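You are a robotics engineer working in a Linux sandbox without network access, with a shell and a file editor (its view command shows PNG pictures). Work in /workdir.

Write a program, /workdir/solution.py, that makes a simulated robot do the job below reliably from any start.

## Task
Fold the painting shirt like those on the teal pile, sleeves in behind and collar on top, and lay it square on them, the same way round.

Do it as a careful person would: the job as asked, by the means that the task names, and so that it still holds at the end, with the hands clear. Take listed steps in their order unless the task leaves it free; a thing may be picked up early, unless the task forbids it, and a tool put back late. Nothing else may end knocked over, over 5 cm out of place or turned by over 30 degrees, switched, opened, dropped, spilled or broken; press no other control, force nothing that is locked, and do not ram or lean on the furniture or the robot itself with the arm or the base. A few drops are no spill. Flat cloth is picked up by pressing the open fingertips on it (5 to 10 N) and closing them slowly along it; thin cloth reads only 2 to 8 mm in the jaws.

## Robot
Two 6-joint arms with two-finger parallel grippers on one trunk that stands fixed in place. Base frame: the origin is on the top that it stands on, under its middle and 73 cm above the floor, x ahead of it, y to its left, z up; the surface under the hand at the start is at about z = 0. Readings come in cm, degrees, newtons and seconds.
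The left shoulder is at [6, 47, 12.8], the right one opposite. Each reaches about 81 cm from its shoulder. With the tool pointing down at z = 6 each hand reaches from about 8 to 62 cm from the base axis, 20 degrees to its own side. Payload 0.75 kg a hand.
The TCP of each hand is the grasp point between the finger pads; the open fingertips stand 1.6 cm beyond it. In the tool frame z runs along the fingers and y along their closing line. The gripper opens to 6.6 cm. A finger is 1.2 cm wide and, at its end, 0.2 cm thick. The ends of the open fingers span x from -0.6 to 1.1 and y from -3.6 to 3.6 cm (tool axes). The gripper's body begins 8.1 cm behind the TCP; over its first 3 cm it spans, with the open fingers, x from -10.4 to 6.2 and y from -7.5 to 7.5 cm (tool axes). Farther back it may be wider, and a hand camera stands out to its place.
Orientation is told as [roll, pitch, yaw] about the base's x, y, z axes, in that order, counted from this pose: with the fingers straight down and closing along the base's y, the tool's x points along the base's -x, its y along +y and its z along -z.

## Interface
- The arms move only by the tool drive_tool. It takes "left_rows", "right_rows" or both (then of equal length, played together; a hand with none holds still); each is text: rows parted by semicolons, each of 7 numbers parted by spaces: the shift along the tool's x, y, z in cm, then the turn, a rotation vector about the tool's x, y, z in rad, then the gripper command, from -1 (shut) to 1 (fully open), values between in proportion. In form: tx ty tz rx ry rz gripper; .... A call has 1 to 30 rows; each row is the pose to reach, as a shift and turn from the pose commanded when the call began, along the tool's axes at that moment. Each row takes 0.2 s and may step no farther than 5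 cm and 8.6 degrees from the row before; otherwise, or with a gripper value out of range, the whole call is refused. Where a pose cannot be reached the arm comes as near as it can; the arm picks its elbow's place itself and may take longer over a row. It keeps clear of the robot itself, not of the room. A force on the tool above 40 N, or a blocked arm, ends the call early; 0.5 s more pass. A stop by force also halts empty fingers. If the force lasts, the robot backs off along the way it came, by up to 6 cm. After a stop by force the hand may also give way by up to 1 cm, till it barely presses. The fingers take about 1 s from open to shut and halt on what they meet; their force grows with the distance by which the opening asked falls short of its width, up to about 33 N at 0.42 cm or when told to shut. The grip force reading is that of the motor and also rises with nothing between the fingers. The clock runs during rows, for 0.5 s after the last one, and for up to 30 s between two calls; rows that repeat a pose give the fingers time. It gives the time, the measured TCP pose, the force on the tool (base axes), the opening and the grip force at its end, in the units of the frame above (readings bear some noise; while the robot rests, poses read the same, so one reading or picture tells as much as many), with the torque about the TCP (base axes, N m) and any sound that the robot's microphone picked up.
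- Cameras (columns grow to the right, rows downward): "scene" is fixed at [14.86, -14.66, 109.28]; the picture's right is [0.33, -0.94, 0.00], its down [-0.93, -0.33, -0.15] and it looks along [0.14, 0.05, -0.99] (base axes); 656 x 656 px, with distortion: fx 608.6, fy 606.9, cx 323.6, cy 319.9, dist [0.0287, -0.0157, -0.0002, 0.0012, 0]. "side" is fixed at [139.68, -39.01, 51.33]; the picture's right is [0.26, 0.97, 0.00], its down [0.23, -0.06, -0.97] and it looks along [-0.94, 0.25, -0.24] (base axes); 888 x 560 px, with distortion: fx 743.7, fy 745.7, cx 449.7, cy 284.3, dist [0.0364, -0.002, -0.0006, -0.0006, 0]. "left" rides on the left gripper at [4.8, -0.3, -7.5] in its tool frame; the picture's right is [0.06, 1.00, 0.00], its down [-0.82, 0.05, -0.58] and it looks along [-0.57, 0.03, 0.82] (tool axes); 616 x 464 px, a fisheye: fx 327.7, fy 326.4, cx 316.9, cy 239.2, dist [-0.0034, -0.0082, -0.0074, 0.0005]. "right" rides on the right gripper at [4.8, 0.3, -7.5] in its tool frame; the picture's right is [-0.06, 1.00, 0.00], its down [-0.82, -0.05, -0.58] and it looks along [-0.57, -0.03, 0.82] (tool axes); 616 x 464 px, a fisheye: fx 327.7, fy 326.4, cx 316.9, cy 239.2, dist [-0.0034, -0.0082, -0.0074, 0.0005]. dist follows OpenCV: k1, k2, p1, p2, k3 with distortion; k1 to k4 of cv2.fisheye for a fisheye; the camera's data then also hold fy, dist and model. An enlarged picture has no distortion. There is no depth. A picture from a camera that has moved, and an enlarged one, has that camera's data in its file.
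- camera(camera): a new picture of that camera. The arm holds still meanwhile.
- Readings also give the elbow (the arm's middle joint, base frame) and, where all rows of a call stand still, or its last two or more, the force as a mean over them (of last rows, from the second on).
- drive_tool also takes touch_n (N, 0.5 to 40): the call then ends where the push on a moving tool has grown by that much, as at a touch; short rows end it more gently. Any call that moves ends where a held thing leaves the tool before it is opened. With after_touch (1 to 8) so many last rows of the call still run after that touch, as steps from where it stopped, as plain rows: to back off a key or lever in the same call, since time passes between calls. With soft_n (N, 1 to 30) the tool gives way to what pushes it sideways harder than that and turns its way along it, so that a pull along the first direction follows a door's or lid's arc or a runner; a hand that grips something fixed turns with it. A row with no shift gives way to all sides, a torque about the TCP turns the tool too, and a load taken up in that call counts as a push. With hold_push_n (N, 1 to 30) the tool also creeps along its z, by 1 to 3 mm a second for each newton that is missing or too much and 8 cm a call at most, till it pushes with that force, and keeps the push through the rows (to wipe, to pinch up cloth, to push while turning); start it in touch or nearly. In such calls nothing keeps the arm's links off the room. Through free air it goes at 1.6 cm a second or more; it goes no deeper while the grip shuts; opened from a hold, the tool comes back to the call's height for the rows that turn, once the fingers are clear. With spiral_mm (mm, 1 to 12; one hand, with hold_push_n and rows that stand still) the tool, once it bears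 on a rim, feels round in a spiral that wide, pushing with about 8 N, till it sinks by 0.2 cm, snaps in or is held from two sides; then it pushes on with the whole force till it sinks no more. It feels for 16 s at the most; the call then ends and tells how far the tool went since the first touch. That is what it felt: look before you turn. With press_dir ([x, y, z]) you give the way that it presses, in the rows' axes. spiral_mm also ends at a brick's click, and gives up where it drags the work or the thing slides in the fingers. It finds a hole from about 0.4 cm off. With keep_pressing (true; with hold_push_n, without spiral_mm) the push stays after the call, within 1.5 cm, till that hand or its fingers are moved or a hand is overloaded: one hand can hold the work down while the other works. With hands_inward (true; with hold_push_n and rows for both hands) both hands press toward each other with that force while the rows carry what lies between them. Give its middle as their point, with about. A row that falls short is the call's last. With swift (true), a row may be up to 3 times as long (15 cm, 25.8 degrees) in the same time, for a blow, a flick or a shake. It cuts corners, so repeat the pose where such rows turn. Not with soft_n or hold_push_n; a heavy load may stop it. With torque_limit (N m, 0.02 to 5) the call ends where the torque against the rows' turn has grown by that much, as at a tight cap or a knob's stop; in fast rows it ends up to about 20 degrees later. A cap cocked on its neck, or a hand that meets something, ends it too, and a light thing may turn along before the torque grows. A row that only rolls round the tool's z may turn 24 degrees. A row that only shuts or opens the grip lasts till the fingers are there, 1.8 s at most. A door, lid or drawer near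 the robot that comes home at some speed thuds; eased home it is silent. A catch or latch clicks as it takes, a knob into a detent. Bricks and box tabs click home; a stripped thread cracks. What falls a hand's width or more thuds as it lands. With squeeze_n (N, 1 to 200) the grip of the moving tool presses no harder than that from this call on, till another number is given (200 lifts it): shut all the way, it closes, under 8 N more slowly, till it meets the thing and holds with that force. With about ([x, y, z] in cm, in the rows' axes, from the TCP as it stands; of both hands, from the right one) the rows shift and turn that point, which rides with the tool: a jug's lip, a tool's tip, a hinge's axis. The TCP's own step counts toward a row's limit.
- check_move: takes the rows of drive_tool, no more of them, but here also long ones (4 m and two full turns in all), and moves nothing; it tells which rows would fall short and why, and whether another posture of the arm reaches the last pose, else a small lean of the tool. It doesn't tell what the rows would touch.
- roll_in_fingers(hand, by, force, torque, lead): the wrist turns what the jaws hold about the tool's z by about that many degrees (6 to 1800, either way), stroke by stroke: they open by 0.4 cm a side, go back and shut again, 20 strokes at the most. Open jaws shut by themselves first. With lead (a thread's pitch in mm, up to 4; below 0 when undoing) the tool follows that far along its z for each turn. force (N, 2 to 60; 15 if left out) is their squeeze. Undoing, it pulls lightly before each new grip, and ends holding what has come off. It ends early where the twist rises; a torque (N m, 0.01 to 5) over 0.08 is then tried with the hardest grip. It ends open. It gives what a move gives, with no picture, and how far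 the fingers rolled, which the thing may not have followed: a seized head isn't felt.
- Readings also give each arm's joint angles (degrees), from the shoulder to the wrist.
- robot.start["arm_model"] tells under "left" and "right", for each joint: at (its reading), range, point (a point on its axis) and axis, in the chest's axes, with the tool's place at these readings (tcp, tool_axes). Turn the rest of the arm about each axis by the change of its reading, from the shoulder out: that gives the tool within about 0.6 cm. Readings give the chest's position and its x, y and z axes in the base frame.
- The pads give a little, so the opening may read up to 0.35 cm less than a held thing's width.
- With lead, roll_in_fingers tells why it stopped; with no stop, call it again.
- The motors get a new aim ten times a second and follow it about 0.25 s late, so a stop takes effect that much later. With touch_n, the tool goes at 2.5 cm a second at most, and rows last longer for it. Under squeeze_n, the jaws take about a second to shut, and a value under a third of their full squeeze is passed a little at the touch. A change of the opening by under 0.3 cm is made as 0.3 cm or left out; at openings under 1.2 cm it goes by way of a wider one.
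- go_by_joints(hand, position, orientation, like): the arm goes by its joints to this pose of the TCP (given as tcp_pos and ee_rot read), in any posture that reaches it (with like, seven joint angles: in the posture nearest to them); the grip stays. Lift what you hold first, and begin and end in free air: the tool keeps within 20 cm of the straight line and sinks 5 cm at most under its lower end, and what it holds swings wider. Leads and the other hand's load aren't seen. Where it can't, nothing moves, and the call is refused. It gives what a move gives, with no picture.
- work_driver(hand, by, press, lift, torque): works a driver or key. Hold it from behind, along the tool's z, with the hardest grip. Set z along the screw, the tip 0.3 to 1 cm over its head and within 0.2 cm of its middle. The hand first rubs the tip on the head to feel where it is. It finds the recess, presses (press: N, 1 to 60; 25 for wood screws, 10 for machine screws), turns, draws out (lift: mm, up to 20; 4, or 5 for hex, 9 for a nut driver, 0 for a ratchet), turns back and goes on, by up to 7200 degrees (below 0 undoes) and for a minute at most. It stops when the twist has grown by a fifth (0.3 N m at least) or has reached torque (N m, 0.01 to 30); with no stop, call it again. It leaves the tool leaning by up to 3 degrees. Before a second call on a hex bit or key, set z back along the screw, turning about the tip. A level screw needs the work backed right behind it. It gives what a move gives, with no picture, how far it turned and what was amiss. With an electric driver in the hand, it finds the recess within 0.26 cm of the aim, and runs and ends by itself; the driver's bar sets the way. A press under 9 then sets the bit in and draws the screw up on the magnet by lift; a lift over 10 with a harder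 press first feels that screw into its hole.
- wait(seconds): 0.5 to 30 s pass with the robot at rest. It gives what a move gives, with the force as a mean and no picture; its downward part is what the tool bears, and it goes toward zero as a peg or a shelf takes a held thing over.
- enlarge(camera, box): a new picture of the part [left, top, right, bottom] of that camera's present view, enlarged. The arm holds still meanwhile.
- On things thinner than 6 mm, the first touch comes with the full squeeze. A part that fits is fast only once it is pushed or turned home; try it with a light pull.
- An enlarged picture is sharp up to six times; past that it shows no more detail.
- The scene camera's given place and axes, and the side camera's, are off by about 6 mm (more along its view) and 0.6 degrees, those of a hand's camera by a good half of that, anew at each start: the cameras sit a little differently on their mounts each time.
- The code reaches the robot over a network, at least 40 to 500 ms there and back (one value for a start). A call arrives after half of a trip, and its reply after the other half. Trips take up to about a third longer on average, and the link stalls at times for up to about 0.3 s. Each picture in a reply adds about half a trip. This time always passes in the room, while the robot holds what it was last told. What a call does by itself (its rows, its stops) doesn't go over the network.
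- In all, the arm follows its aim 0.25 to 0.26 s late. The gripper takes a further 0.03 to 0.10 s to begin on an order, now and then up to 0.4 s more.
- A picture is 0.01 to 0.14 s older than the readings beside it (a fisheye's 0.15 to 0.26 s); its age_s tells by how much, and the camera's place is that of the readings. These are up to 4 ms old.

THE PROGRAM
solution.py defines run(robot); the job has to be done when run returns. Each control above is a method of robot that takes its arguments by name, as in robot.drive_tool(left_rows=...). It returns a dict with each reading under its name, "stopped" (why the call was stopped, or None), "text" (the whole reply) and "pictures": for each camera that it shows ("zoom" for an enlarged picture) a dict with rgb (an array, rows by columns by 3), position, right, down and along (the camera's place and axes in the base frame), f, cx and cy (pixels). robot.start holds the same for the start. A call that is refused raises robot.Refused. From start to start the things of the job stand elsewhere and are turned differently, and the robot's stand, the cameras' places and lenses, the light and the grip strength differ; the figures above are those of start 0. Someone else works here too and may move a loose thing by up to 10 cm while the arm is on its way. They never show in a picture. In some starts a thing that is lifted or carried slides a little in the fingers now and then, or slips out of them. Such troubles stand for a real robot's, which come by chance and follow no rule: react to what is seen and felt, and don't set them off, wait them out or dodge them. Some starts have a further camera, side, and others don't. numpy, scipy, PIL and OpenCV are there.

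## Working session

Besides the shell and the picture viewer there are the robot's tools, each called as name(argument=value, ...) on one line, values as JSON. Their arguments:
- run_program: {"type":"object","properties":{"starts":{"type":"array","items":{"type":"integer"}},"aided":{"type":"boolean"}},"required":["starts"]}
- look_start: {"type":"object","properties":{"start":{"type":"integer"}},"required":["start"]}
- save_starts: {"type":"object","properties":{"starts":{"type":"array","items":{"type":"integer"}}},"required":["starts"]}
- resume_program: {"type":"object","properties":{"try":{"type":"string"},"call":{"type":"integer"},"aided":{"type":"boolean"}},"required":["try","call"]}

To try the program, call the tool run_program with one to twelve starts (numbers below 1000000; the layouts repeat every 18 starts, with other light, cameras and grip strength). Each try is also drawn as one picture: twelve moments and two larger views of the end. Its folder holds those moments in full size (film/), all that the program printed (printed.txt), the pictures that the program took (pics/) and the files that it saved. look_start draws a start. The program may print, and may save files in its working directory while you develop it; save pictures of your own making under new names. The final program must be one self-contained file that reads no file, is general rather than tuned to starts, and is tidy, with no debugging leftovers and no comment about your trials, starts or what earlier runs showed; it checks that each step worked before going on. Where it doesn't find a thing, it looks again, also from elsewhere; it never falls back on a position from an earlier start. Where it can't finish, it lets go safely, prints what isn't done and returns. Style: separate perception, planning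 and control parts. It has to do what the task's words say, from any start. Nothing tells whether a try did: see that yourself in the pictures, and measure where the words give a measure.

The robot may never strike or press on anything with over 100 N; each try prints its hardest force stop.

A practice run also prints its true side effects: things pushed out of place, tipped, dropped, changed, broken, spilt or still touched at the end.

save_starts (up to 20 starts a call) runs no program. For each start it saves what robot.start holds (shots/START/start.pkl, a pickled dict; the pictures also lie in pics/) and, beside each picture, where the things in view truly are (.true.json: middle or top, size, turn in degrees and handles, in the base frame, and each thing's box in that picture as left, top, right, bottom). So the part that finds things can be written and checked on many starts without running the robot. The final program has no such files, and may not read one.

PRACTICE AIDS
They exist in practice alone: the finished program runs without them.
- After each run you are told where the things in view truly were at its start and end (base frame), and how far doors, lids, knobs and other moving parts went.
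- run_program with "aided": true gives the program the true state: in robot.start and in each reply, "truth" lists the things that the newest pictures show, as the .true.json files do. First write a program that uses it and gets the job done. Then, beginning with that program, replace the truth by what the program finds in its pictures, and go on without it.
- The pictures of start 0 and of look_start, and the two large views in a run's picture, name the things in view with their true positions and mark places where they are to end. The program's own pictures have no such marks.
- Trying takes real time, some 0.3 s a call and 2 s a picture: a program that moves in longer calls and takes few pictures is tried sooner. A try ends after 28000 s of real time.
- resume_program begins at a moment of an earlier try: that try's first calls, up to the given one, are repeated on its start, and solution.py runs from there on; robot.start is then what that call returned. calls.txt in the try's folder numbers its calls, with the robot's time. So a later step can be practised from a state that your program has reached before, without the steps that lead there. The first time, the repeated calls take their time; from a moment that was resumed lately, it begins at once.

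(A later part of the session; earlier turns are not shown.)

View /workdir/dev/m1.png

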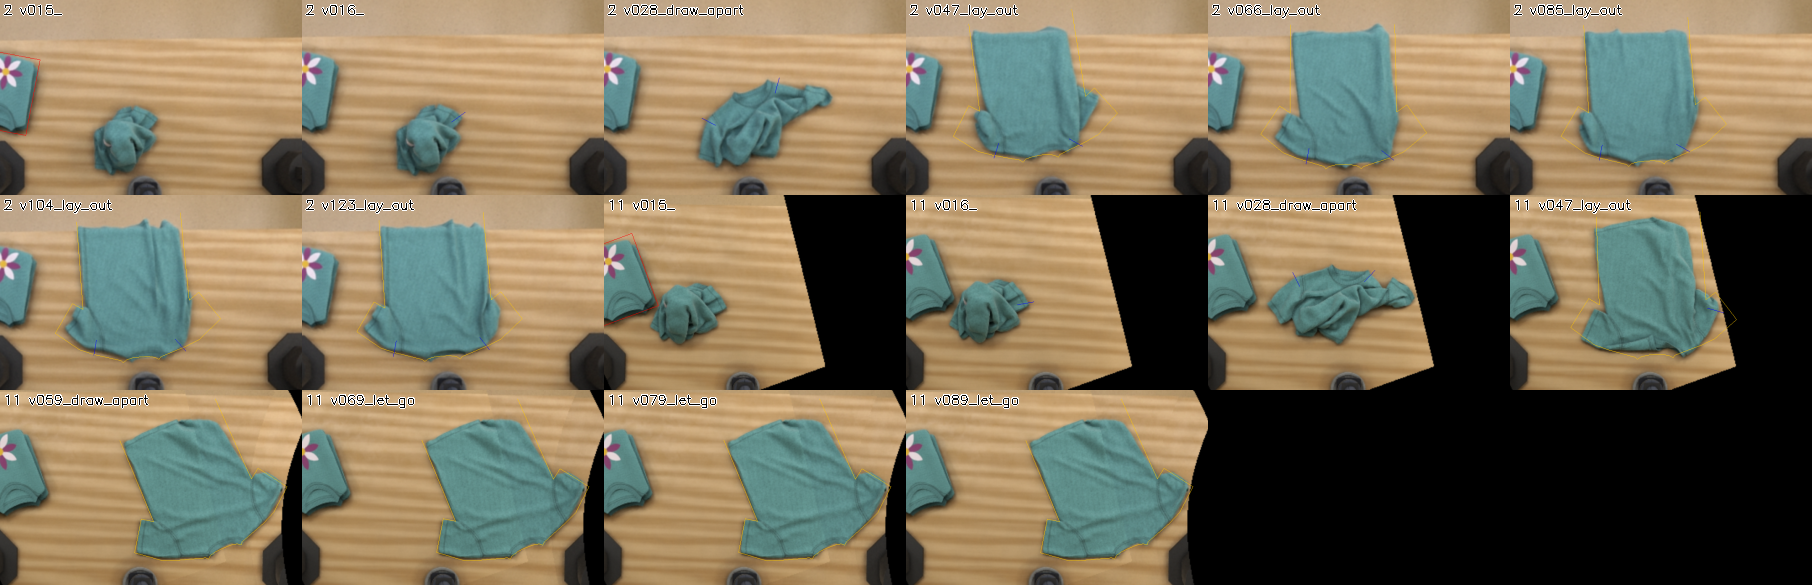

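```bash
cd /workdir; for s in 0 1 3 4 5 6 8 9 10; do echo "### $s"; sed -n '/== fold_in_half/,/^PACKET/p' runs/050_start$s/log.txt | grep "pinched\|STRIP\|shift \[.*\]$\|n[12][0-9]  l tip\|^look.*open0\.[23]" | grep -v wrist | sed 's/F\[[^]]*\]//g; s/ \[[0-9.,]*\] \[[0-9.,]*\]$//' | cut -c1-170; done; S=1.15 C=5 B=24,58,-13,19 python3 dev/b.py 050 turn_packet 0
```

```text
### 0
STRIP [5.7,4.3,-0.6] width 0.07 bulge 0.26 dent 0.14 length 0.37
  shift [-0.5,-1.25]
  shift [-0.0,-1.25]
  pinched l[10.2,10.5,1.2] want[10.1,10.5] lean[-13.0,-27.0] o0.24
  pinched r[9.7,-1.8,0.7] want[9.6,-2.0] lean[-19.0,42.0] o0.48
    drive #134 t266.3 n24  l tip[49.0,10.0,2.1] err[-0.2,-0.1,-0.2]  o0.22 r tip[49.2,-2.1,2.0] err[-0.3,0.2,-0.3]  o0.24 
look #140 area 381 true mid[39.7,2.8,1.7] corners[[49.7,8.2,1.1],[48.7,-5.0,1.3],[39.9,0.3,1.0],[37.3,3.8,0.5]] neck[50.5,2.3,0.8] top6.6 open0.27
### 1
STRIP [7.3,4.8,-2.6] width 0.09 bulge 0.25 dent 0.62 length 0.03
  shift [-1.25,-0.25]
  shift [-0.75,-0.25]
  pinched l[11.3,10.7,1.1] want[11.3,10.8] lean[-12.0,-23.0] o0.21
  pinched r[11.8,-1.5,0.9] want[12.0,-1.7] lean[-14.0,34.0] o0.48
    drive #135 t237.0 n25  l tip[51.6,8.9,2.1] err[-0.2,-0.1,-0.1]  o0.18 r tip[50.0,-3.3,2.0] err[-0.2,-0.0,-0.3]  o0.27 
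look #141 area 372 true mid[39.8,2.8,1.7] corners[[49.8,8.1,0.9],[47.7,-5.0,0.9],[42.0,0.3,0.6],[36.9,3.8,0.7]] neck[50.9,3.4,0.4] top4.1 open0.26
### 3
STRIP [6.8,5.8,-3.7] width 0.80 bulge 0.21 dent 0.14 length 0.27
  shift [0.25,-0.25]
  shift [0.5,-0.0]
  pinched l[12.1,11.4,0.6] want[12.1,11.7] lean[-12.0,-23.0] o0.41
  pinched r[10.2,-0.5,0.8] want[10.2,-0.7] lean[-17.0,44.0] o0.41
    drive #151 t262.1 n25  l tip[50.1,8.9,2.0] err[-0.2,-0.0,-0.2]  o0.37 r tip[50.3,-3.0,1.9] err[-0.2,0.1,-0.4]  o0.17 
look #157 area 430 true mid[41.1,3.4,1.3] corners[[50.6,7.8,1.0],[50.4,-2.4,0.9],[36.2,1.9,0.7],[44.6,5.7,0.5]] neck[51.9,1.5,0.7] top3.8 open0.3
### 4
STRIP [6.6,3.7,0.7] width 0.09 bulge 0.25 dent 0.15 length 0.23
  shift [-0.25,0.5]
  shift [-0.5,0.5]
  pinched l[11.3,9.9,0.7] want[11.1,10.0] lean[-13.0,-28.0] o0.55
  pinched r[11.1,-2.1,0.9] want[11.1,-2.5] lean[-15.0,31.0] o0.47
    drive #154 t267.7 n24  l tip[49.8,10.3,2.0] err[-0.1,-0.1,-0.3]  o0.27 r tip[49.9,-1.3,1.8] err[-0.3,0.3,-0.5]  o0.35 
look #160 area 370 true mid[40.3,4.4,1.6] corners[[49.9,7.8,2.0],[49.0,-0.7,0.9],[42.2,2.6,1.2],[40.1,4.6,0.4]] neck[49.2,3.7,0.7] top4.3 open0.26
### 5
STRIP [6.8,4.3,-2.4] width 0.05 bulge 0.61 dent 0.07 length 0.10
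  shift [-0.75,-1.75]
  shift [0.25,-1.0]
  pinched l[11.3,10.0,1.5] want[11.3,10.3] lean[-12.0,-23.0] o0.27
  pinched r[11.1,-1.9,0.5] want[11.0,-2.1] lean[-16.0,38.0] o0.46
    drive #134 t263.5 n24  l tip[50.4,8.4,2.0] err[-0.3,0.0,-0.3]  o0.23 r tip[49.8,-3.4,1.8] err[-0.1,0.1,-0.5]  o0.46 
look #140 area 360 true mid[40.8,1.6,1.7] corners[[50.7,6.2,1.3],[46.5,-7.2,2.0],[44.9,1.6,0.5],[38.1,2.0,0.5]] neck[50.1,0.9,0.4] top5.7 open0.26
### 6
STRIP [7.6,3.9,-1.0] width 0.45 bulge 0.31 dent 0.52 length 0.00
  shift [-0.25,-1.0]
  shift [-0.5,-0.5]
  pinched l[12.4,9.9,0.8] want[12.4,10.1] lean[-11.0,-23.0] o0.23
  pinched r[11.6,-2.2,0.8] want[11.7,-2.4] lean[-14.0,32.0] o0.31
    drive #175 t322.7 n24  l tip[50.9,9.1,2.1] err[-0.2,-0.1,-0.2]  o0.23 r tip[51.2,-2.8,1.8] err[-0.2,0.2,-0.4]  o0.27 
look #181 area 361 true mid[41.1,3.1,1.6] corners[[50.3,4.7,1.4],[50.5,-1.7,0.9],[41.3,-4.3,1.5],[39.4,1.0,0.5]] neck[50.6,2.5,0.9] top5.0 open0.26
### 8
STRIP [6.2,4.8,-2.3] width 0.02 bulge 1.51 dent 0.13 length 0.10
  shift [0.25,-0.0]
  shift [0.75,-1.0]
  pinched l[10.6,10.8,0.5] want[10.6,10.9] lean[-12.0,-23.0] o0.42
  pinched r[10.7,-1.4,0.8] want[10.7,-1.6] lean[-16.0,38.0] o0.42
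    drive #139 t240.7 n24  l tip[50.0,9.1,1.9] err[-0.2,-0.1,-0.4]  o0.23 r tip[48.8,-2.9,2.0] err[-0.3,0.1,-0.3]  o0.44 
look #145 area 381 true mid[40.8,2.7,1.6] corners[[49.8,5.7,1.2],[45.1,-8.9,1.8],[40.4,-0.6,0.5],[40.7,2.4,0.5]] neck[51.0,1.9,0.2] top4.4 open0.27
### 9
STRIP [7.0,5.4,-2.5] width 0.07 bulge 0.24 dent 0.26 length 0.07
  shift [-0.75,-0.5]
  shift [-0.25,-0.25]
  pinched l[12.1,11.3,1.0] want[12.0,11.4] lean[-12.0,-23.0] o0.34
  pinched r[10.0,-0.8,0.8] want[10.0,-0.9] lean[-18.0,42.0] o0.00
  pinched r[10.1,-0.3,0.7] want[10.0,-0.9] lean[-11.0,45.0] o0.34
    drive #140 t271.7 n26  l tip[50.3,9.5,2.2] err[-0.2,-0.1,-0.1]  o0.34 r tip[51.4,-2.1,1.5] err[-0.0,0.1,-0.8]  o0.15 
look #146 area 387 true mid[40.3,3.9,1.4] corners[[49.9,5.8,0.8],[49.9,-1.0,0.9],[35.3,5.3,0.5],[42.2,5.7,0.5]] neck[50.7,2.6,0.7] top4.3 open0.27
### 10
STRIP [7.4,5.0,-1.9] width 0.27 bulge 0.86 dent 0.12 length 1.10
  shift [0.5,-0.0]
  shift [-0.0,-0.0]
  pinched l[11.9,10.9,0.4] want[11.9,11.1] lean[-12.0,-23.0] o0.20
  pinched r[11.2,-1.1,0.6] want[11.2,-1.3] lean[-16.0,38.0] o0.24
    drive #146 t270.0 n24  l tip[51.3,9.7,1.9] err[-0.0,-0.0,-0.4]  o0.18 r tip[51.2,-2.6,1.7] err[-0.1,-0.2,-0.5]  o0.22 
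look #152 area 339 true mid[42.7,3.9,1.0] corners[[46.8,15.8,2.5],[50.5,-3.3,-2.1],[43.1,2.5,1.6],[45.9,10.5,0.5]] neck[50.6,2.0,-4.0] top3.8 open0.27
```

View /workdir/dev/m1.png

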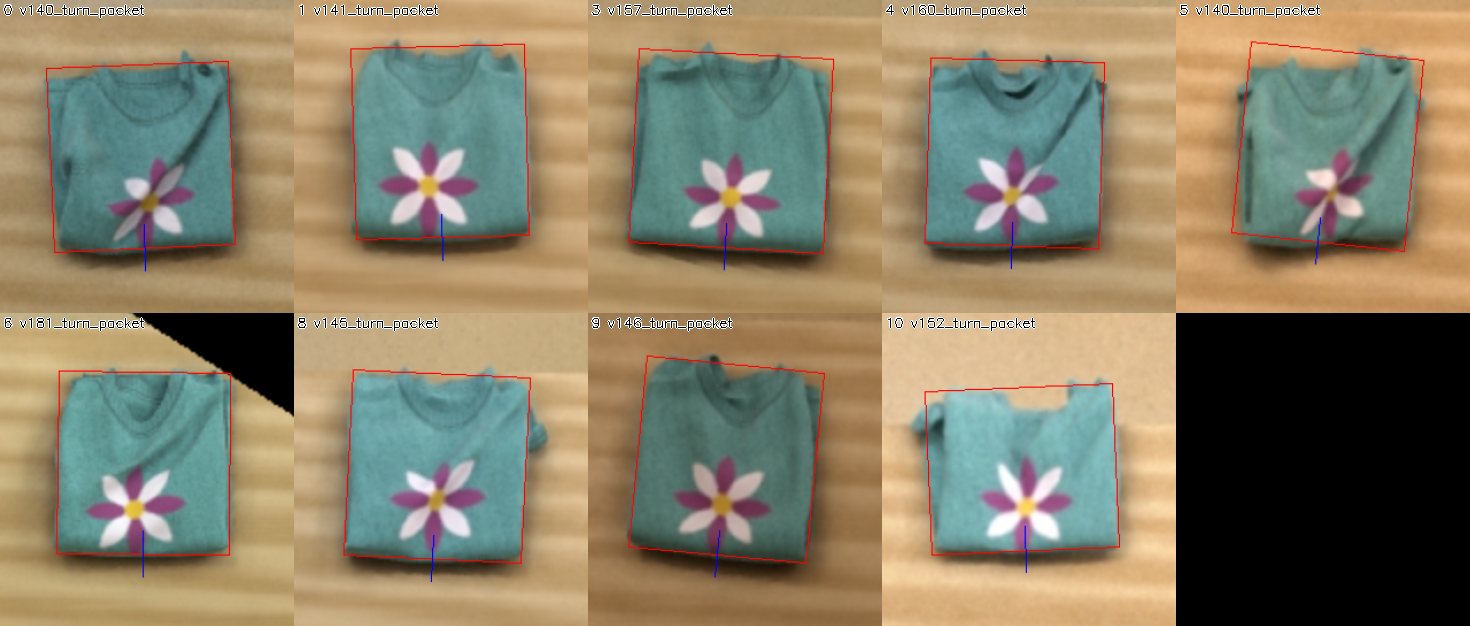

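```bash
cd /workdir; cat > dev/lays.py <<'E'
import sys,glob,re
for run in sys.argv[1:]:
  for d in sorted(glob.glob(f'/workdir/runs/{run}_start*'),key=lambda d:int(d.split('start')[1])):
    out=[];cl=[]
    for l in open(d+'/log.txt'):
        if l.startswith('== fold_side'): out.append('OK'); break
        if l.startswith('== draw'): out.append('D')
        if l.startswith('== slide'): out.append('S')
        if l.startswith('== let_go'): out.append('X')
        if l.startswith('  clean'): cl.append(l.split()[2])
        if len(cl)==2: out.append('L(%s,%s)'%tuple(c.replace('.0','') for c in cl)); cl=[]
        if l.startswith('OPEN'): out.append('['+' '.join('%.1f'%float(v) for v in re.findall(r'-?\d+\.\d+',l))+']')
    print(d.split('/')[-1][:3],d.split('start')[1],' '.join(out))
E
python3 dev/lays.py 047 050; B=2,52,-32,38 S=0.5 C=6 python3 dev/b.py 050 draw_apart 0
```

```text
047 0 D L(17,17) [0.0 0.4 3.1 0.0] L(17,17) [0.0 0.3 0.1 0.0] OK
047 1 D L(17,17) [0.0 0.3 2.2 0.0] L(17,17) [0.0 0.3 0.0 0.0] OK
047 2 D L(9.5,17) [1.2 0.4 2.5 0.0] L(17,16.5) [0.0 0.6 0.1 0.0] OK
047 3 D L(7.5,17) [1.7 0.3 3.7 0.0] L(17,17) [0.0 0.6 0.0 0.0] OK
047 4 D X D L(7.5,17) X L(7.5,17) [3.8 1.0 3.6 0.0] L(17,11.5) [0.0 0.5 1.5 0.0] L(17,17) [0.0 0.4 0.0 0.0] OK
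047 5 D L(7.5,17) [3.9 0.5 1.6 0.0] L(17,17) [0.0 0.3 0.1 0.0] OK
047 6 D L(11.5,17) [2.3 0.4 2.1 0.0] L(17,16.5) [0.0 0.5 0.0 0.0] OK
047 7 D L(7.5,17) [6.3 1.0 2.6 0.0] L(12,9.5) X D L(15,17) [0.0 0.8 0.0 0.0] OK
047 8 D L(13.5,17) [0.3 0.5 0.8 0.0] OK
047 9 D L(13.5,17) [5.1 0.6 7.0 0.0] L(12,7.5) X L(7.5,16.5) [6.1 1.3 5.1 0.0] D [16.9 1.6 8.4 0.0] D [1.7 1.7 10.1 0.0] L(9.5,11.5) X
047 10 D L(7.5,17) [4.9 0.7 2.0 0.0] L(17,14) [0.0 0.5 0.0 0.0] OK
047 11 D X D L(7.5,17) [9.1 1.2 5.1 0.0] L(17,12) [0.0 1.1 0.1 0.0] L(17,17) [0.0 0.5 0.3 0.0] OK
050 0 D L(15.5,17) [0.0 0.5 1.5 0.0] L(17,17) [0.0 0.4 0.3 0.0] OK
050 1 D L(17,17) [4.0 0.2 4.3 0.1] L(17,13) [0.0 0.7 0.2 0.0] OK
050 2 D L(9,17) [4.6 1.1 1.5 0.0] L(17,9.5) [3.2 1.2 2.4 0.0] L(17,9.5) [1.5 1.2 0.5 0.0] L(17,11) [1.3 1.3 2.1 0.0] L(17,11.5) [0.1 1.0 1.9 0.0] L(17,12.5)
050 3 D L(7.5,17) X L(8,17) [3.6 0.7 3.1 0.0] L(17,17) [0.0 0.5 0.2 0.0] OK
050 4 D L(7.5,17) [3.0 1.1 2.9 0.0] L(16.5,10.5) [0.1 0.9 2.3 0.0] L(17,13.5) [0.0 0.5 0.8 0.0] OK
050 5 D L(14,17) [0.1 0.3 1.8 0.0] L(17,17) [0.0 0.3 0.2 0.0] OK
050 6 D L(12.5,17) [0.0 0.5 1.6 0.0] L(17,16.5) [0.0 0.2 0.0 0.0] OK
050 7 D L(7.5,17) [7.0 0.9 3.6 0.0] L(17,17) [0.7 0.7 2.4 0.0] L(7.5,17) [0.2 1.1 0.8 0.0] L(14.5,17) [0.0 0.5 0.0 0.0] OK
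050 8 D L(17,17) [0.2 0.1 3.9 0.0] L(17,13.5) [0.1 0.3 0.4 0.0] OK
050 9 D L(13.5,17) [0.2 0.5 6.5 0.0] L(17,15.5) [0.0 0.5 0.4 0.0] OK
050 10 D D L(16.5,17) [6.9 0.8 5.0 0.5] L(17,12) [0.4 0.7 0.2 0.0] OK
050 11 D L(7.5,17) [6.3 0.8 6.2 0.0] D [2.7 0.2 6.1 0.0] L(17,17) X [2.5 0.2 6.2 0.0] L(17,17) X [2.6 0.2 6.1 0.0] L(17,17) X [2.7 0.2 6.1 0.0] L(17,17) X
```

View /workdir/dev/m1.png

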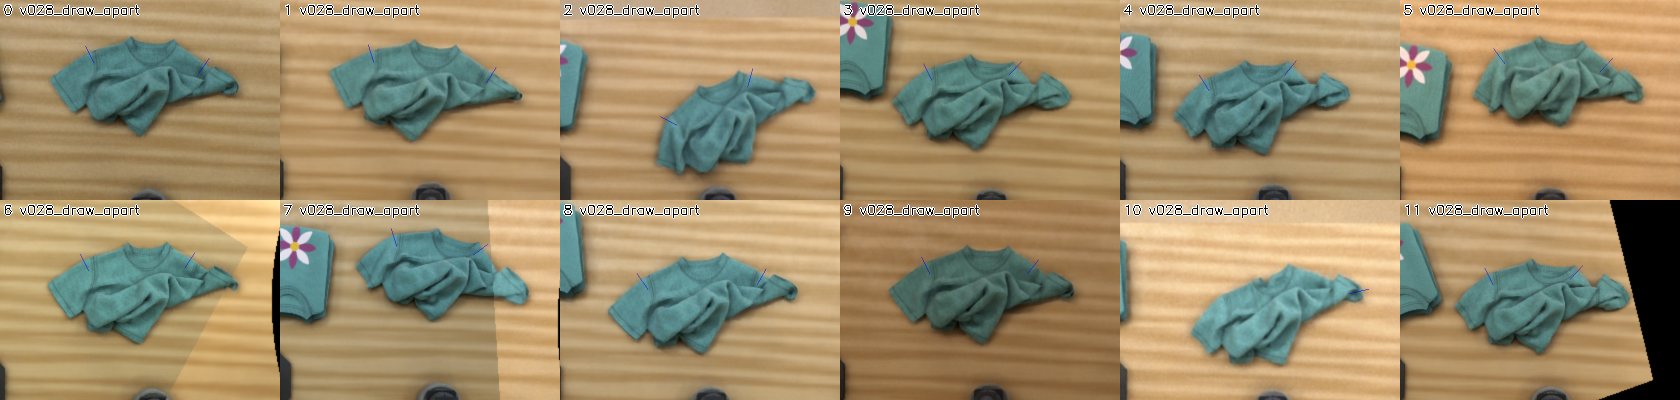

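```bash
cd /workdir && wc -l dev/s[0-9]_*.py dev/dbg.py && cat dev/s1_head.py && cat dev/s2_see.py
```

```text
   74 dev/s1_head.py
  481 dev/s2_see.py
  329 dev/s3_control.py
  374 dev/s4_plan.py
  299 dev/s5_job.py
   94 dev/dbg.py
 1651 total
"""Spread a crumpled shirt, fold it like those on the pile and lay it on them.

Lengths are in cm and angles in degrees, in the base frame, unless said otherwise.
"""
import re
from dataclasses import dataclass

import cv2
import numpy as np
from scipy import ndimage, optimize
from scipy.spatial.transform import Rotation

HANDS = ("left", "right")
SIDE = {"left": 1.0, "right": -1.0}


class Setback(Exception):
    """A step did not work; the shirt has to be looked at again."""


class Missed(Setback):
    """The jaws shut on nothing."""


def unit(vector):
    vector = np.asarray(vector, float)
    return vector / max(np.linalg.norm(vector), 1e-9)


def direction(angle):
    return np.array([np.cos(np.radians(angle)), np.sin(np.radians(angle))])


def bearing(vector):
    return np.degrees(np.arctan2(vector[1], vector[0]))


def wrapped(angle, period=360.0):
    return (angle + period / 2) % period - period / 2


def at_height(point, z):
    return np.array([point[0], point[1], z], float)


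def turn_matrix(rotation_vector):
    return Rotation.from_rotvec(rotation_vector).as_matrix()


@dataclass(frozen=True)
class Place:
    """Where a flat thing lies: a point on it, and the way from its collar toward its other end."""
    origin: np.ndarray
    heading: float

    @property
    def axes(self):
        return np.array([direction(self.heading), direction(self.heading + 90.0)])

    def point(self, ahead, left=0.0):
        return self.points([ahead, left])

    def points(self, local):
        return self.origin + np.asarray(local, float) @ self.axes

    def local(self, points):
        return (np.asarray(points, float) - self.origin) @ self.axes.T

    def moved_like(self, before, after):
        """This place after the rigid motion that takes before to after."""
        return Place(after.points(before.local(self.origin)), self.heading + after.heading - before.heading)

    def differs(self, other):
        return np.linalg.norm(self.origin - other.origin), abs(wrapped(self.heading - other.heading))


# ---------------------------------------------------------------------------
# Perception: pictures and top views
# ---------------------------------------------------------------------------

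CELL = 0.25
CORNER = np.array([-8.0, -50.0])
GRID = CORNER + CELL * np.stack(np.meshgrid(np.arange(296), np.arange(496), indexing="ij"), axis=-1)


def lifted(points, z):
    points = np.asarray(points, float)
    return np.concatenate([points, np.full(points.shape[:-1] + (1,), z)], axis=-1)


def project(camera, points):
    """The column and row at which each point shows; far outside the picture if it doesn't."""
    offset = np.asarray(points, float) - camera["position"]
    x, y, z = (offset @ np.asarray(camera[axis], float) for axis in ("right", "down", "along"))
    k = camera.get("dist")
    if camera.get("model") == "fisheye":
        radius = np.hypot(x, y) + 1e-9
        angle = np.arctan2(radius, z)
        scale = angle * np.polyval([k[3], k[2], k[1], k[0], 1.0], angle ** 2) / radius
        u, v, shown = x * scale, y * scale, angle < 1.0
    else:
        u, v = x / np.maximum(z, 1.0), y / np.maximum(z, 1.0)
        square = u * u + v * v
        shown = (z > 1.0) & (square < 2.0)
        if k is not None:
            scale = np.polyval([k[4], k[1], k[0], 1.0], square)
            u, v = (u * scale + 2 * k[2] * u * v + k[3] * (square + 2 * u * u),
                    v * scale + 2 * k[3] * u * v + k[2] * (square + 2 * v * v))
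    pixels = np.stack([camera["f"] * u + camera["cx"], camera.get("fy", camera["f"]) * v + camera["cy"]], axis=-1)
    return np.where(shown[..., None], pixels, -1e4)


def in_picture(camera, pixels, margin=2.0):
    """Which pixels lie in the picture and, for a hand's camera, beside or between its open fingers."""
    rows, columns = camera["rgb"].shape[:2]
    shown = np.all((pixels > margin) & (pixels < np.array([columns, rows]) - 1.0 - margin), axis=-1)
    if camera.get("model") == "fisheye":
        aside, below = np.abs(pixels[..., 0] - camera["cx"]), pixels[..., 1] - camera["cy"]
        shown &= (below + margin < np.clip(0.4 * aside - 104.0, -74.0, -15.0)) | (aside + margin < 58.0 + 0.16 * below)
    return shown


def at_pixels(image, pixels):
    return ndimage.map_coordinates(image, [pixels[..., 1], pixels[..., 0]], order=1, mode="nearest")


def adjusted(camera, error):
    """The camera shifted by error[:3] and turned by error[3:] (degrees)."""
    turn = turn_matrix(np.radians(error[3:]))
    return {**camera, "position": np.asarray(camera["position"], float) + error[:3],
            **{axis: turn @ np.asarray(camera[axis], float) for axis in ("right", "down", "along")}}


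def colours(camera):
    """How much greener, bluer and brighter than the wooden top each pixel is, as logarithms."""
    logs = np.log(cv2.GaussianBlur(np.asarray(camera["rgb"], np.float32), (0, 0), 0.8) + 2.0)
    pixels = project(camera, lifted(GRID[40:220:2, 20:420:2], 0.0))
    columns, rows = pixels[in_picture(camera, pixels)].astype(int).T
    table = logs[rows, columns] if len(rows) > 200 else logs.reshape(-1, 3)
    wood = table[(table[:, 0] > table[:, 2] + 0.2) & (table[:, 1] > table[:, 2] + 0.05)]
    logs = logs - np.median(wood if len(wood) > 50 else table, axis=0)
    return logs[..., 1] - logs[..., 0], logs[..., 2] - logs[..., 0], logs.mean(axis=-1)


def disc(radius):
    size = 2 * int(round(radius / CELL)) + 1
    return cv2.getStructuringElement(cv2.MORPH_ELLIPSE, (size, size))


def grown(mask, by):
    """The mask with its edge moved out by so many cm, or in if by is negative."""
    operation = cv2.dilate if by > 0 else cv2.erode
    return operation(mask.astype(np.uint8), disc(abs(by))) > 0


def signed_distance(mask):
    """The distance to the mask's edge in cells, negative inside."""
    return np.where(mask, 0.5 - ndimage.distance_transform_edt(mask), ndimage.distance_transform_edt(~mask) - 0.5)


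def sample(field, points):
    cells = (np.asarray(points, float) - CORNER) / CELL
    return ndimage.map_coordinates(np.asarray(field, np.float32), np.moveaxis(cells, -1, 0), order=1, mode="nearest")


def outline(mask, smoothing=0.3):
    """The mask's edge as evenly spaced points, counterclockwise."""
    contours, _ = cv2.findContours(mask.astype(np.uint8), cv2.RETR_EXTERNAL, cv2.CHAIN_APPROX_NONE)
    points = CORNER + CELL * max(contours, key=len)[:, 0, ::-1]
    points = ndimage.gaussian_filter1d(points, smoothing / CELL, axis=0, mode="wrap")
    following = np.roll(points, -1, axis=0)
    if np.sum(points[:, 0] * following[:, 1] - points[:, 1] * following[:, 0]) < 0:
        points = points[::-1]
    points = np.vstack([points, points[:1]])
    walked = np.concatenate([[0.0], np.cumsum(np.linalg.norm(np.diff(points, axis=0), axis=1))])
    return np.column_stack([np.interp(np.arange(0.0, walked[-1], CELL), walked, points[:, k]) for k in (0, 1)])


@dataclass
class TopView:
    """The table as seen from straight above, true to scale at one height."""
    cloth: np.ndarray
    seen: np.ndarray
    petals: np.ndarray
    shade: np.ndarray

    @classmethod
    def of(cls, camera, z):
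        pixels = project(camera, lifted(GRID, z))
        shown = in_picture(camera, pixels)
        green, blue, bright = (at_pixels(channel, pixels) for channel in colours(camera))
        purple = grown(grown(shown & (green < -0.2) & (blue > 0.1) & (bright > -1.6), -0.25), 0.25)
        white = shown & (green < 0.32) & (blue > 0.3) & (bright > -0.1) & grown(purple, 3.5)
        flower = purple | white
        cloth = (shown & (green > 0.32) & (blue > 0.4)) | flower
        cloth |= grown(grown(cloth, 0.5), -0.5) & grown(flower, 1.0)
        holes, count = ndimage.label(~cloth)
        cloth |= (np.bincount(holes.ravel()) * CELL ** 2 < 12.0)[holes]
        robot = grown(grown(~cloth & (bright < -0.55) & (blue > 0.08), -0.5), 0.75)
        return cls(cloth, shown & (cloth | ~robot), purple.astype(float) - white, bright)

    def filled_in(self, other):
        gaps = ~grown(self.seen, -0.5) & other.seen
        return TopView(*(np.where(gaps, getattr(other, name), getattr(self, name))
                         for name in ("cloth", "seen", "petals", "shade")))

    def shirt(self, pile=None):
        """The largest stretch of cloth that isn't the pile, or None."""
        cloth = self.cloth if pile is None else self.cloth & (outside(pile, PILE_HALF, GRID) > 2.2)
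        pieces, count = ndimage.label(grown(grown(cloth, -0.25), 0.25))
        areas = np.bincount(pieces.ravel(), minlength=2)[1:] * CELL ** 2
        return pieces == 1 + np.argmax(areas) if areas.max() > 60.0 else None

    def cut_off(self, mask):
        """The points at which the mask runs out of sight."""
        return GRID[mask & grown(~self.seen & (np.linalg.norm(GRID, axis=-1) > 9.0), 0.5)]


def matched(camera, view, z):
    """The hand camera turned so that it shows the cloth's edge where the view has it."""
    edge = GRID[view.cloth & ~grown(view.cloth, -0.25) & grown(view.seen, -1.0)]
    points = lifted(edge, z)
    points = points[in_picture(camera, project(camera, points), 12.0)]
    if len(points) < 60:
        return camera
    green, blue, _ = colours(camera)
    distance = signed_distance(ndimage.binary_fill_holes((green > 0.32) & (blue > 0.4)))

    def misfit(error):
        off = at_pixels(distance, project(adjusted(camera, error), points)) / 3.0 + 0.3
        return np.concatenate([np.arcsinh(off) / np.sqrt(1.0 + np.abs(off) / 4.0) * np.sqrt(60.0 / len(points)),
                               error[:3] / 0.4, error[3:] / 2.5])

    guesses = [np.array([0.0, 0.0, 0.0, x, y, 0.0]) for x, y in ((0, 0), (3, 3), (3, -3), (-3, 3), (-3, -3))]
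    fits = [optimize.least_squares(misfit, guess, max_nfev=30,
                                   jac=lambda error: optimize.approx_fprime(error, misfit, 0.05))
            for guess in guesses]
    return adjusted(camera, min(fits, key=lambda fit: fit.cost).x)


def edge_shift(camera, mask, around, z, reach=3.5):
    """By how much the cloth under the fingers, as the hand's camera shows it, lies off the mask."""
    steps = CELL * np.arange(-28, 29)
    near = np.stack(np.meshgrid(steps, steps, indexing="ij"), axis=-1)
    pixels = project(camera, lifted(around + near, z))
    green, blue, bright = (at_pixels(channel, pixels) for channel in colours(camera))
    table = (np.abs(green) < 0.16) & (blue < 0.25) & (bright > -0.8)
    shown = (((green > 0.32) & (blue > 0.4)).astype(float) - table) * in_picture(camera, pixels)
    shown *= np.exp(-np.sum(near ** 2, axis=-1) / 40.0) * CELL ** 2
    steps = CELL * np.arange(-28 - int(reach / CELL), 29 + int(reach / CELL))
    wide = np.stack(np.meshgrid(steps, steps, indexing="ij"), axis=-1)
    known = np.tanh(-CELL * sample(signed_distance(mask), around + wide) / 0.3)
    score = cv2.matchTemplate(known.astype(np.float32), shown.astype(np.float32), cv2.TM_CCORR)
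    shifts = -wide[28:-28, 28:-28]
    best = np.argmax(score - 0.3 * np.sum(shifts ** 2, axis=-1))
    return shifts.reshape(-1, 2)[best]


def find_fingertip(camera, tip, fingers):
    """The pixel of the shut fingers' point, looked for near where the readings put it, or None."""
    expected, behind = project(camera, [tip, tip - fingers])
    scale, way = np.linalg.norm(project(camera, tip + camera["right"]) - expected), unit(expected - behind)
    green, _, bright = colours(camera)
    rows, columns = np.nonzero((bright < -0.5) & (green < 0.32))
    pixels = np.column_stack([columns, rows]).astype(float)
    along, across = (pixels - expected) @ way / scale, (pixels - expected) @ [-way[1], way[0]] / scale
    near = (np.abs(across) < 3.2) & (np.abs(along) < 4.0)
    if near.sum() < 10 or abs(along[near].max()) > 3.2:
        return None
    point = near & (along > along[near].max() - 0.5)
    if np.ptp(across[point]) > 1.5:
        return None
    return expected + scale * ((along[near].max() + 0.1) * way + across[point].mean() * np.array([-way[1], way[0]]))


def mounting_error(camera, tips, pixels):
    """How the camera truly sits, from the pixels at which it shows fingertips whose places are known."""
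    def misfit(error):
        return np.concatenate([(project(adjusted(camera, error), tips) - pixels).ravel() / 2.0,
                               error[:3] / [0.5, 0.5, 0.8], error[3:] / 0.5])

    return optimize.least_squares(misfit, np.zeros(6), loss="soft_l1", f_scale=2.0).x


# ---------------------------------------------------------------------------
# Perception: the pile and the shirt
# ---------------------------------------------------------------------------

PILE_HALF = np.array([11.45, 9.45])
PILE_TOP = 4.2
PILE_FLOWER = 6.1

# Half the outline of the open shirt: down from the collar's tips, and out from its middle line.
HALF_SHIRT = np.array([(1.3, 0.0), (1.2, 2.3), (0.75, 4.3), (0.0, 5.3), (0.7, 5.9), (3.3, 13.9), (5.0, 18.0),
                       (10.5, 24.7), (18.9, 18.9), (16.8, 15.9), (42.9, 15.5)])
WHOLE_SHIRT = np.vstack([HALF_SHIRT[::-1], HALF_SHIRT[1:] * [1, -1]])
COLLAR_TIP, CUFF, HEM = HALF_SHIRT[3], HALF_SHIRT[7], HALF_SHIRT[-1]
FOLD_LINE = 9.3


def outside(place, half, points):
    """How far points lie outside a rectangle with the given half sizes."""
    return np.linalg.norm(np.maximum(np.abs(place.local(points)) - half, 0.0), axis=-1)


def find_flowers(view):
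    """Each flower print as (clearness, place), best first; the heading is only known up to quarter turns."""
    x, y = np.meshgrid(*[CELL * np.arange(-22, 23)] * 2, indexing="ij")
    ring = (np.hypot(x, y) > 1.5) & (np.hypot(x, y) < 4.8)
    wave = ring * np.exp(4j * np.arctan2(y, x)) / ring.sum()
    response = cv2.filter2D(view.petals, -1, wave.real) + 1j * cv2.filter2D(view.petals, -1, wave.imag)
    clearness = np.abs(response)
    flowers = []
    for cell in np.argwhere((clearness > 0.12) & (clearness == ndimage.maximum_filter(clearness, 33))):
        peak = (np.linalg.norm(GRID - GRID[tuple(cell)], axis=-1) < 1.5) * np.maximum(
            clearness - 0.8 * clearness[tuple(cell)], 0.0)
        middle = np.tensordot(peak, GRID, 2) / peak.sum()
        flowers.append((clearness[tuple(cell)], Place(middle, np.degrees(np.angle(response[tuple(cell)])) / 4)))
    return sorted(flowers, key=lambda flower: -flower[0])


def find_stack(view, near=None):
    """The middle and heading of a folded shirt with its flower up, if given within reach of near; or None."""
    inner = np.array([(x, y) for x in np.linspace(-10, 10, 11) for y in np.linspace(-8, 8, 9)])
    best, best_score = None, 0.85
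    for clearness, flower in find_flowers(view):
        for quarter in range(4):
            heading = wrapped(flower.heading + 90.0 * quarter)
            place = Place(flower.origin - PILE_FLOWER * direction(heading), heading)
            if near is not None and (place.differs(near)[0] > 16.0 or place.differs(near)[1] > 45.0):
                continue
            seen = sample(view.seen, place.points(inner))
            score = (sample(view.cloth, place.points(inner)) @ seen) / max(seen.sum(), 30.0) + 0.3 * clearness
            if score > best_score:
                best, best_score = place, score
    return best


def whole_flower(view, place):
    return sample(view.seen, place.points([(PILE_FLOWER + x, y) for x in (-3, 3) for y in (-3, 3)])).min() > 0.5


def resampled(line, distances):
    walked = np.concatenate([[0.0], np.cumsum(np.linalg.norm(np.diff(line, axis=0), axis=1))])
    return np.column_stack([np.interp(distances, walked, line[:, k]) for k in (0, 1)])


@dataclass
class Neckline:
    """The collar on the cloth's outline; the place's heading points from it into the shirt."""
    place: Place
    misfit: float
    edge: np.ndarray

    def shoulder(self, side, along):
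        """The point so far along the edge from the collar's middle, and the way out of the cloth there."""
        root = self.place.points(resampled(HALF_SHIRT, [8.0])[0] * [1, side])
        index = np.argmin(np.linalg.norm(self.edge - root, axis=1)) - int(round(side * (along - 8.0) / CELL))
        before, point, after = (self.edge[(index + step) % len(self.edge)] for step in (-7, 0, 7))
        return point, direction(bearing(after - before) - 90.0)


def find_neckline(mask, span=9.5):
    edge = outline(mask)
    steps = np.arange(-int(span / CELL), int(span / CELL) + 1)
    pieces = edge[(np.arange(len(edge))[:, None] + steps) % len(edge)] @ [1.0, 1j]
    best = None
    for stretch in (0.92, 1.0, 1.08):
        for depth in (1.0, 1.6):
            half = HALF_SHIRT[:7].copy()
            half[:3, 0] *= depth
            model = resampled(half * stretch, np.abs(steps) * CELL) * np.column_stack([np.ones(len(steps)), -np.sign(steps)])
            model = ndimage.gaussian_filter1d(model, 0.3 / CELL, axis=0, mode="nearest") @ [1.0, 1j]
            weight = np.where(np.abs(steps) * CELL < 7.0, 1.0, 0.4)
            weight /= weight.sum()
            centred, middle = model - model @ weight, pieces @ weight
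            turn = (pieces - middle[:, None]) @ (weight * np.conj(centred))
            turn /= np.abs(turn)
            misfit = np.sqrt(np.abs(pieces - middle[:, None] - turn[:, None] * centred) ** 2 @ weight)
            k = int(np.argmin(misfit))
            if best is None or misfit[k] < best.misfit:
                origin = middle[k] - turn[k] * (model @ weight)
                best = Neckline(Place(np.array([origin.real, origin.imag]), np.degrees(np.angle(turn[k]))),
                                misfit[k], edge)
    return best


def clean_shoulder(view, neckline, side):
    """How far from the collar's middle the shoulder runs straight, with no fold lying on it."""
    shade = ndimage.gaussian_filter(view.shade, 0.25 / CELL)
    strip = np.array([(-inward, aside) for inward in np.arange(0.9, 3.3, 0.25) for aside in np.arange(-1.0, 1.1, 0.25)])
    _, first = neckline.shoulder(side, 8.5)
    for along in np.arange(8.0, 17.1, 0.5):
        point, out = neckline.shoulder(side, along + 0.5)
        creased = np.ptp(sample(shade, Place(point, bearing(out)).points(strip))) > 0.45
        if creased or out @ first < np.cos(np.radians(24.0)):
            return along - 0.5
    return 17.0


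def outer_tips(mask):
    """The points that stick out of the cloth as (point, way out), those to the right and far from its middle first."""
    edge, middle = outline(mask, 0.5), GRID[mask].mean(axis=0)
    reach = np.linalg.norm(edge - middle, axis=1)
    peaks = np.flatnonzero(reach == ndimage.maximum_filter1d(reach, int(5.0 / CELL), mode="wrap"))
    peaks = sorted(peaks, key=lambda k: -reach[k] - 0.35 * (edge[k] - middle) @ [0.3, -0.95])
    return [(edge[k], unit(edge[k] - middle)) for k in peaks]


def edge_along(mask, start, way, limit=40.0):
    """How far from start the cloth ends in the given direction."""
    steps = np.arange(0.0, limit, 0.1)
    inside = np.flatnonzero(sample(mask, start + np.outer(steps, way)) > 0.4)
    return steps[inside[-1]] if len(inside) else 0.0


def polygon_mask(points):
    cells = np.round(16 * (np.asarray(points) - CORNER) / CELL).astype(np.int32)[:, ::-1]
    return cv2.fillPoly(np.zeros(GRID.shape[:2], np.uint8), [np.ascontiguousarray(cells)], 1, shift=4) > 0


def area(mask):
    return mask.sum() * CELL ** 2


@dataclass
class Spread:
    """A shirt lying lengthwise; the place's origin is between the collar's tips and its heading toward the hem."""
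    place: Place
    mask: np.ndarray

    def side(self, side, ahead):
        """How far out from the middle line the cloth reaches."""
        return edge_along(self.mask, self.place.point(ahead), direction(self.place.heading + 90.0 * side), 30.0)

    def top(self, left):
        return 12.0 - edge_along(self.mask, self.place.point(12.0, left), direction(self.place.heading + 180.0), 18.0)

    def hem(self, left):
        return 25.0 + edge_along(self.mask, self.place.point(25.0, left), direction(self.place.heading), 25.0)

    def cuff(self, side):
        """The sleeve's upper outer corner, in the shirt's own axes."""
        edge = self.place.local(outline(self.mask))
        return edge[np.argmax(edge @ [-0.2, side] - 100.0 * (edge[:, 0] > 24.0))]


def fit_shirt(view, mask, headings, folded=()):
    """Where the shirt's outline, without the sides that are folded in, fits the mask best."""
    distance, visible = CELL * signed_distance(mask), grown(view.seen, -1.0)
    model = resampled(np.vstack([WHOLE_SHIRT, WHOLE_SHIRT[:1]]), np.arange(0.0, 172.0, 1.0))
    for side in folded:
        model = model[side * model[:, 1] < FOLD_LINE - 2.0]
    weight = np.where(np.abs(model[:, 1]) > 16.5, 0.2, np.where(model[:, 0] > 42.0, 0.4, 1.0))
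    middle, own_middle = GRID[mask].mean(axis=0), np.array([21.0, -3.6 * sum(folded)])

    def misfit(guess):
        place = Place(guess[:2], guess[2])
        points = place.points(model)
        return np.append(weight * sample(distance, points) * (0.2 + 0.8 * sample(visible, points)),
                         np.maximum(np.linalg.norm(place.points(own_middle) - middle) - 5.0, 0.0) * np.ones(30))

    fits = [optimize.least_squares(misfit, [*Place(middle, heading).points(-own_middle), heading], loss="soft_l1",
                                   f_scale=0.5, x_scale=[1.0, 1.0, 3.0], max_nfev=30,
                                   jac=lambda guess: optimize.approx_fprime(guess, misfit, 0.1))
            for heading in headings]
    best = min(fits, key=lambda fit: fit.cost).x
    return Spread(Place(best[:2], wrapped(best[2])), mask)


def wrinkled(view, spread):
    """The area of the body on which light and shade show folds."""
    body = polygon_mask(spread.place.points([(6.0, -12.0), (6.0, 12.0), (38.0, 12.0), (38.0, -12.0)]))
    ridges = ndimage.gaussian_filter(view.shade, 0.35 / CELL) - ndimage.gaussian_filter(view.shade, 1.2 / CELL)
    return area(body & grown(spread.mask, -2.5) & (np.abs(ridges) > 0.05))


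def open_faults(view, spread):
    """What keeps the shirt from lying open, as shares of what can be put up with; the cuffs may be tucked under."""
    whole = polygon_mask(spread.place.points(WHOLE_SHIRT))
    ahead, out = np.moveaxis(spread.place.local(GRID), -1, 0)
    hem = max(np.median([spread.hem(left) for left in range(-12, 13, 2)]), HEM[0] - 3.5)
    missing = grown(whole, -1.0) & ~spread.mask & view.seen & (np.abs(out) < HEM[1]) & (ahead < hem - 1.0)
    return {"body": area(missing) / 12.0,
            "sleeves": max(CUFF[1] - side * spread.cuff(side)[1] for side in (1, -1)) / 7.0,
            "wrinkles": wrinkled(view, spread) / 25.0,
            "beyond": area(spread.mask & ~grown(whole, 1.5)) / 30.0}


def side_fold_faults(spread, side):
    rows = np.arange(5.0, 40.0, 1.0)
    edge = np.array([spread.side(side, row) for row in rows])
    slope, middle = np.polyfit(rows - 22.0, edge, 1)
    return {"off the line": abs(middle - FOLD_LINE) / 2.0, "askew": abs(slope) * 42.0 / 3.0,
            "uneven": np.abs(edge - middle - slope * (rows - 22.0)).max() / 1.8}


def fit_strip(spread):
    """The shirt with its sides folded in, placed by its long edges and its collar."""
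    rows = np.arange(6.0, 38.0, 1.0)
    middles = [(spread.side(1, row) - spread.side(-1, row)) / 2 for row in rows]
    slope, offset = np.polyfit(rows, middles, 1)
    strip = Spread(Place(spread.place.point(0.0, offset), spread.place.heading + np.degrees(np.arctan(slope))),
                   spread.mask)
    tips = np.mean([min(strip.top(side * out) for out in np.arange(3.0, 8.0, 0.25)) for side in (1, -1)])
    return Spread(Place(strip.place.point(tips), strip.place.heading), spread.mask)


def strip_faults(strip):
    sides = np.array([[strip.side(side, row) for row in np.arange(4.0, 40.0, 1.0)] for side in (1, -1)])
    width = np.median(sides.sum(axis=0))
    return {"width": abs(width - 2 * PILE_HALF[1]) / 2.2,
            "bulge": (sides.max() - width / 2) / 1.8,
            "dent": (width / 2 - sides.min()) / 3.0,
            "length": abs(np.median([strip.hem(out) for out in range(-6, 7)]) - HEM[0]) / 3.0}


@dataclass
class Packet:
    """A folded shirt; the place's origin is its middle and its heading points to the fold."""
    place: Place
    half: np.ndarray
    sticking_out: float
    hollow: float
    flower: np.ndarray = None


def fit_box(mask, guess):
    """The rectangle, turned by about guess, that the mask fills; its rear end may be ragged."""
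    edge, fits = outline(mask), []
    for heading in guess + np.arange(-20.0, 20.1, 1.0):
        local = Place(np.zeros(2), heading).local(edge)
        low, high = np.percentile(local, [[3, 12], [88, 88]], axis=0)[:, [0, 1], [0, 1]]
        beyond = np.max(np.maximum(low - local, local - high), axis=1)
        fits.append((np.mean(np.minimum(np.abs(beyond), 1.5)), heading, low, high, beyond))
    _, heading, low, high, beyond = min(fits, key=lambda fit: fit[0])
    place = Place(Place(np.zeros(2), heading).points((low + high) / 2), wrapped(heading))
    return Packet(place, (high - low) / 2 + 0.1, beyond.max(), -beyond.min())


def fit_packet(view, mask):
    flowers = [flower for _, flower in find_flowers(view) if sample(mask, [flower.origin])[0] > 0.5]
    if not flowers:
        return None
    flower = flowers[0]
    quarters = np.round((bearing(flower.origin - GRID[mask].mean(axis=0)) - flower.heading) / 90)
    packet = fit_box(mask, flower.heading + 90.0 * quarters)
    packet.flower = packet.place.local(flower.origin)
    return packet


def packet_faults(packet):
    return {"length": abs(packet.half[0] - PILE_HALF[0]) / 1.1, "width": abs(packet.half[1] - PILE_HALF[1]) / 1.1,
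            "sticking out": packet.sticking_out / 1.5, "hollow": packet.hollow / 3.5,
            "off the middle": abs(packet.flower[1]) / 2.0}
```

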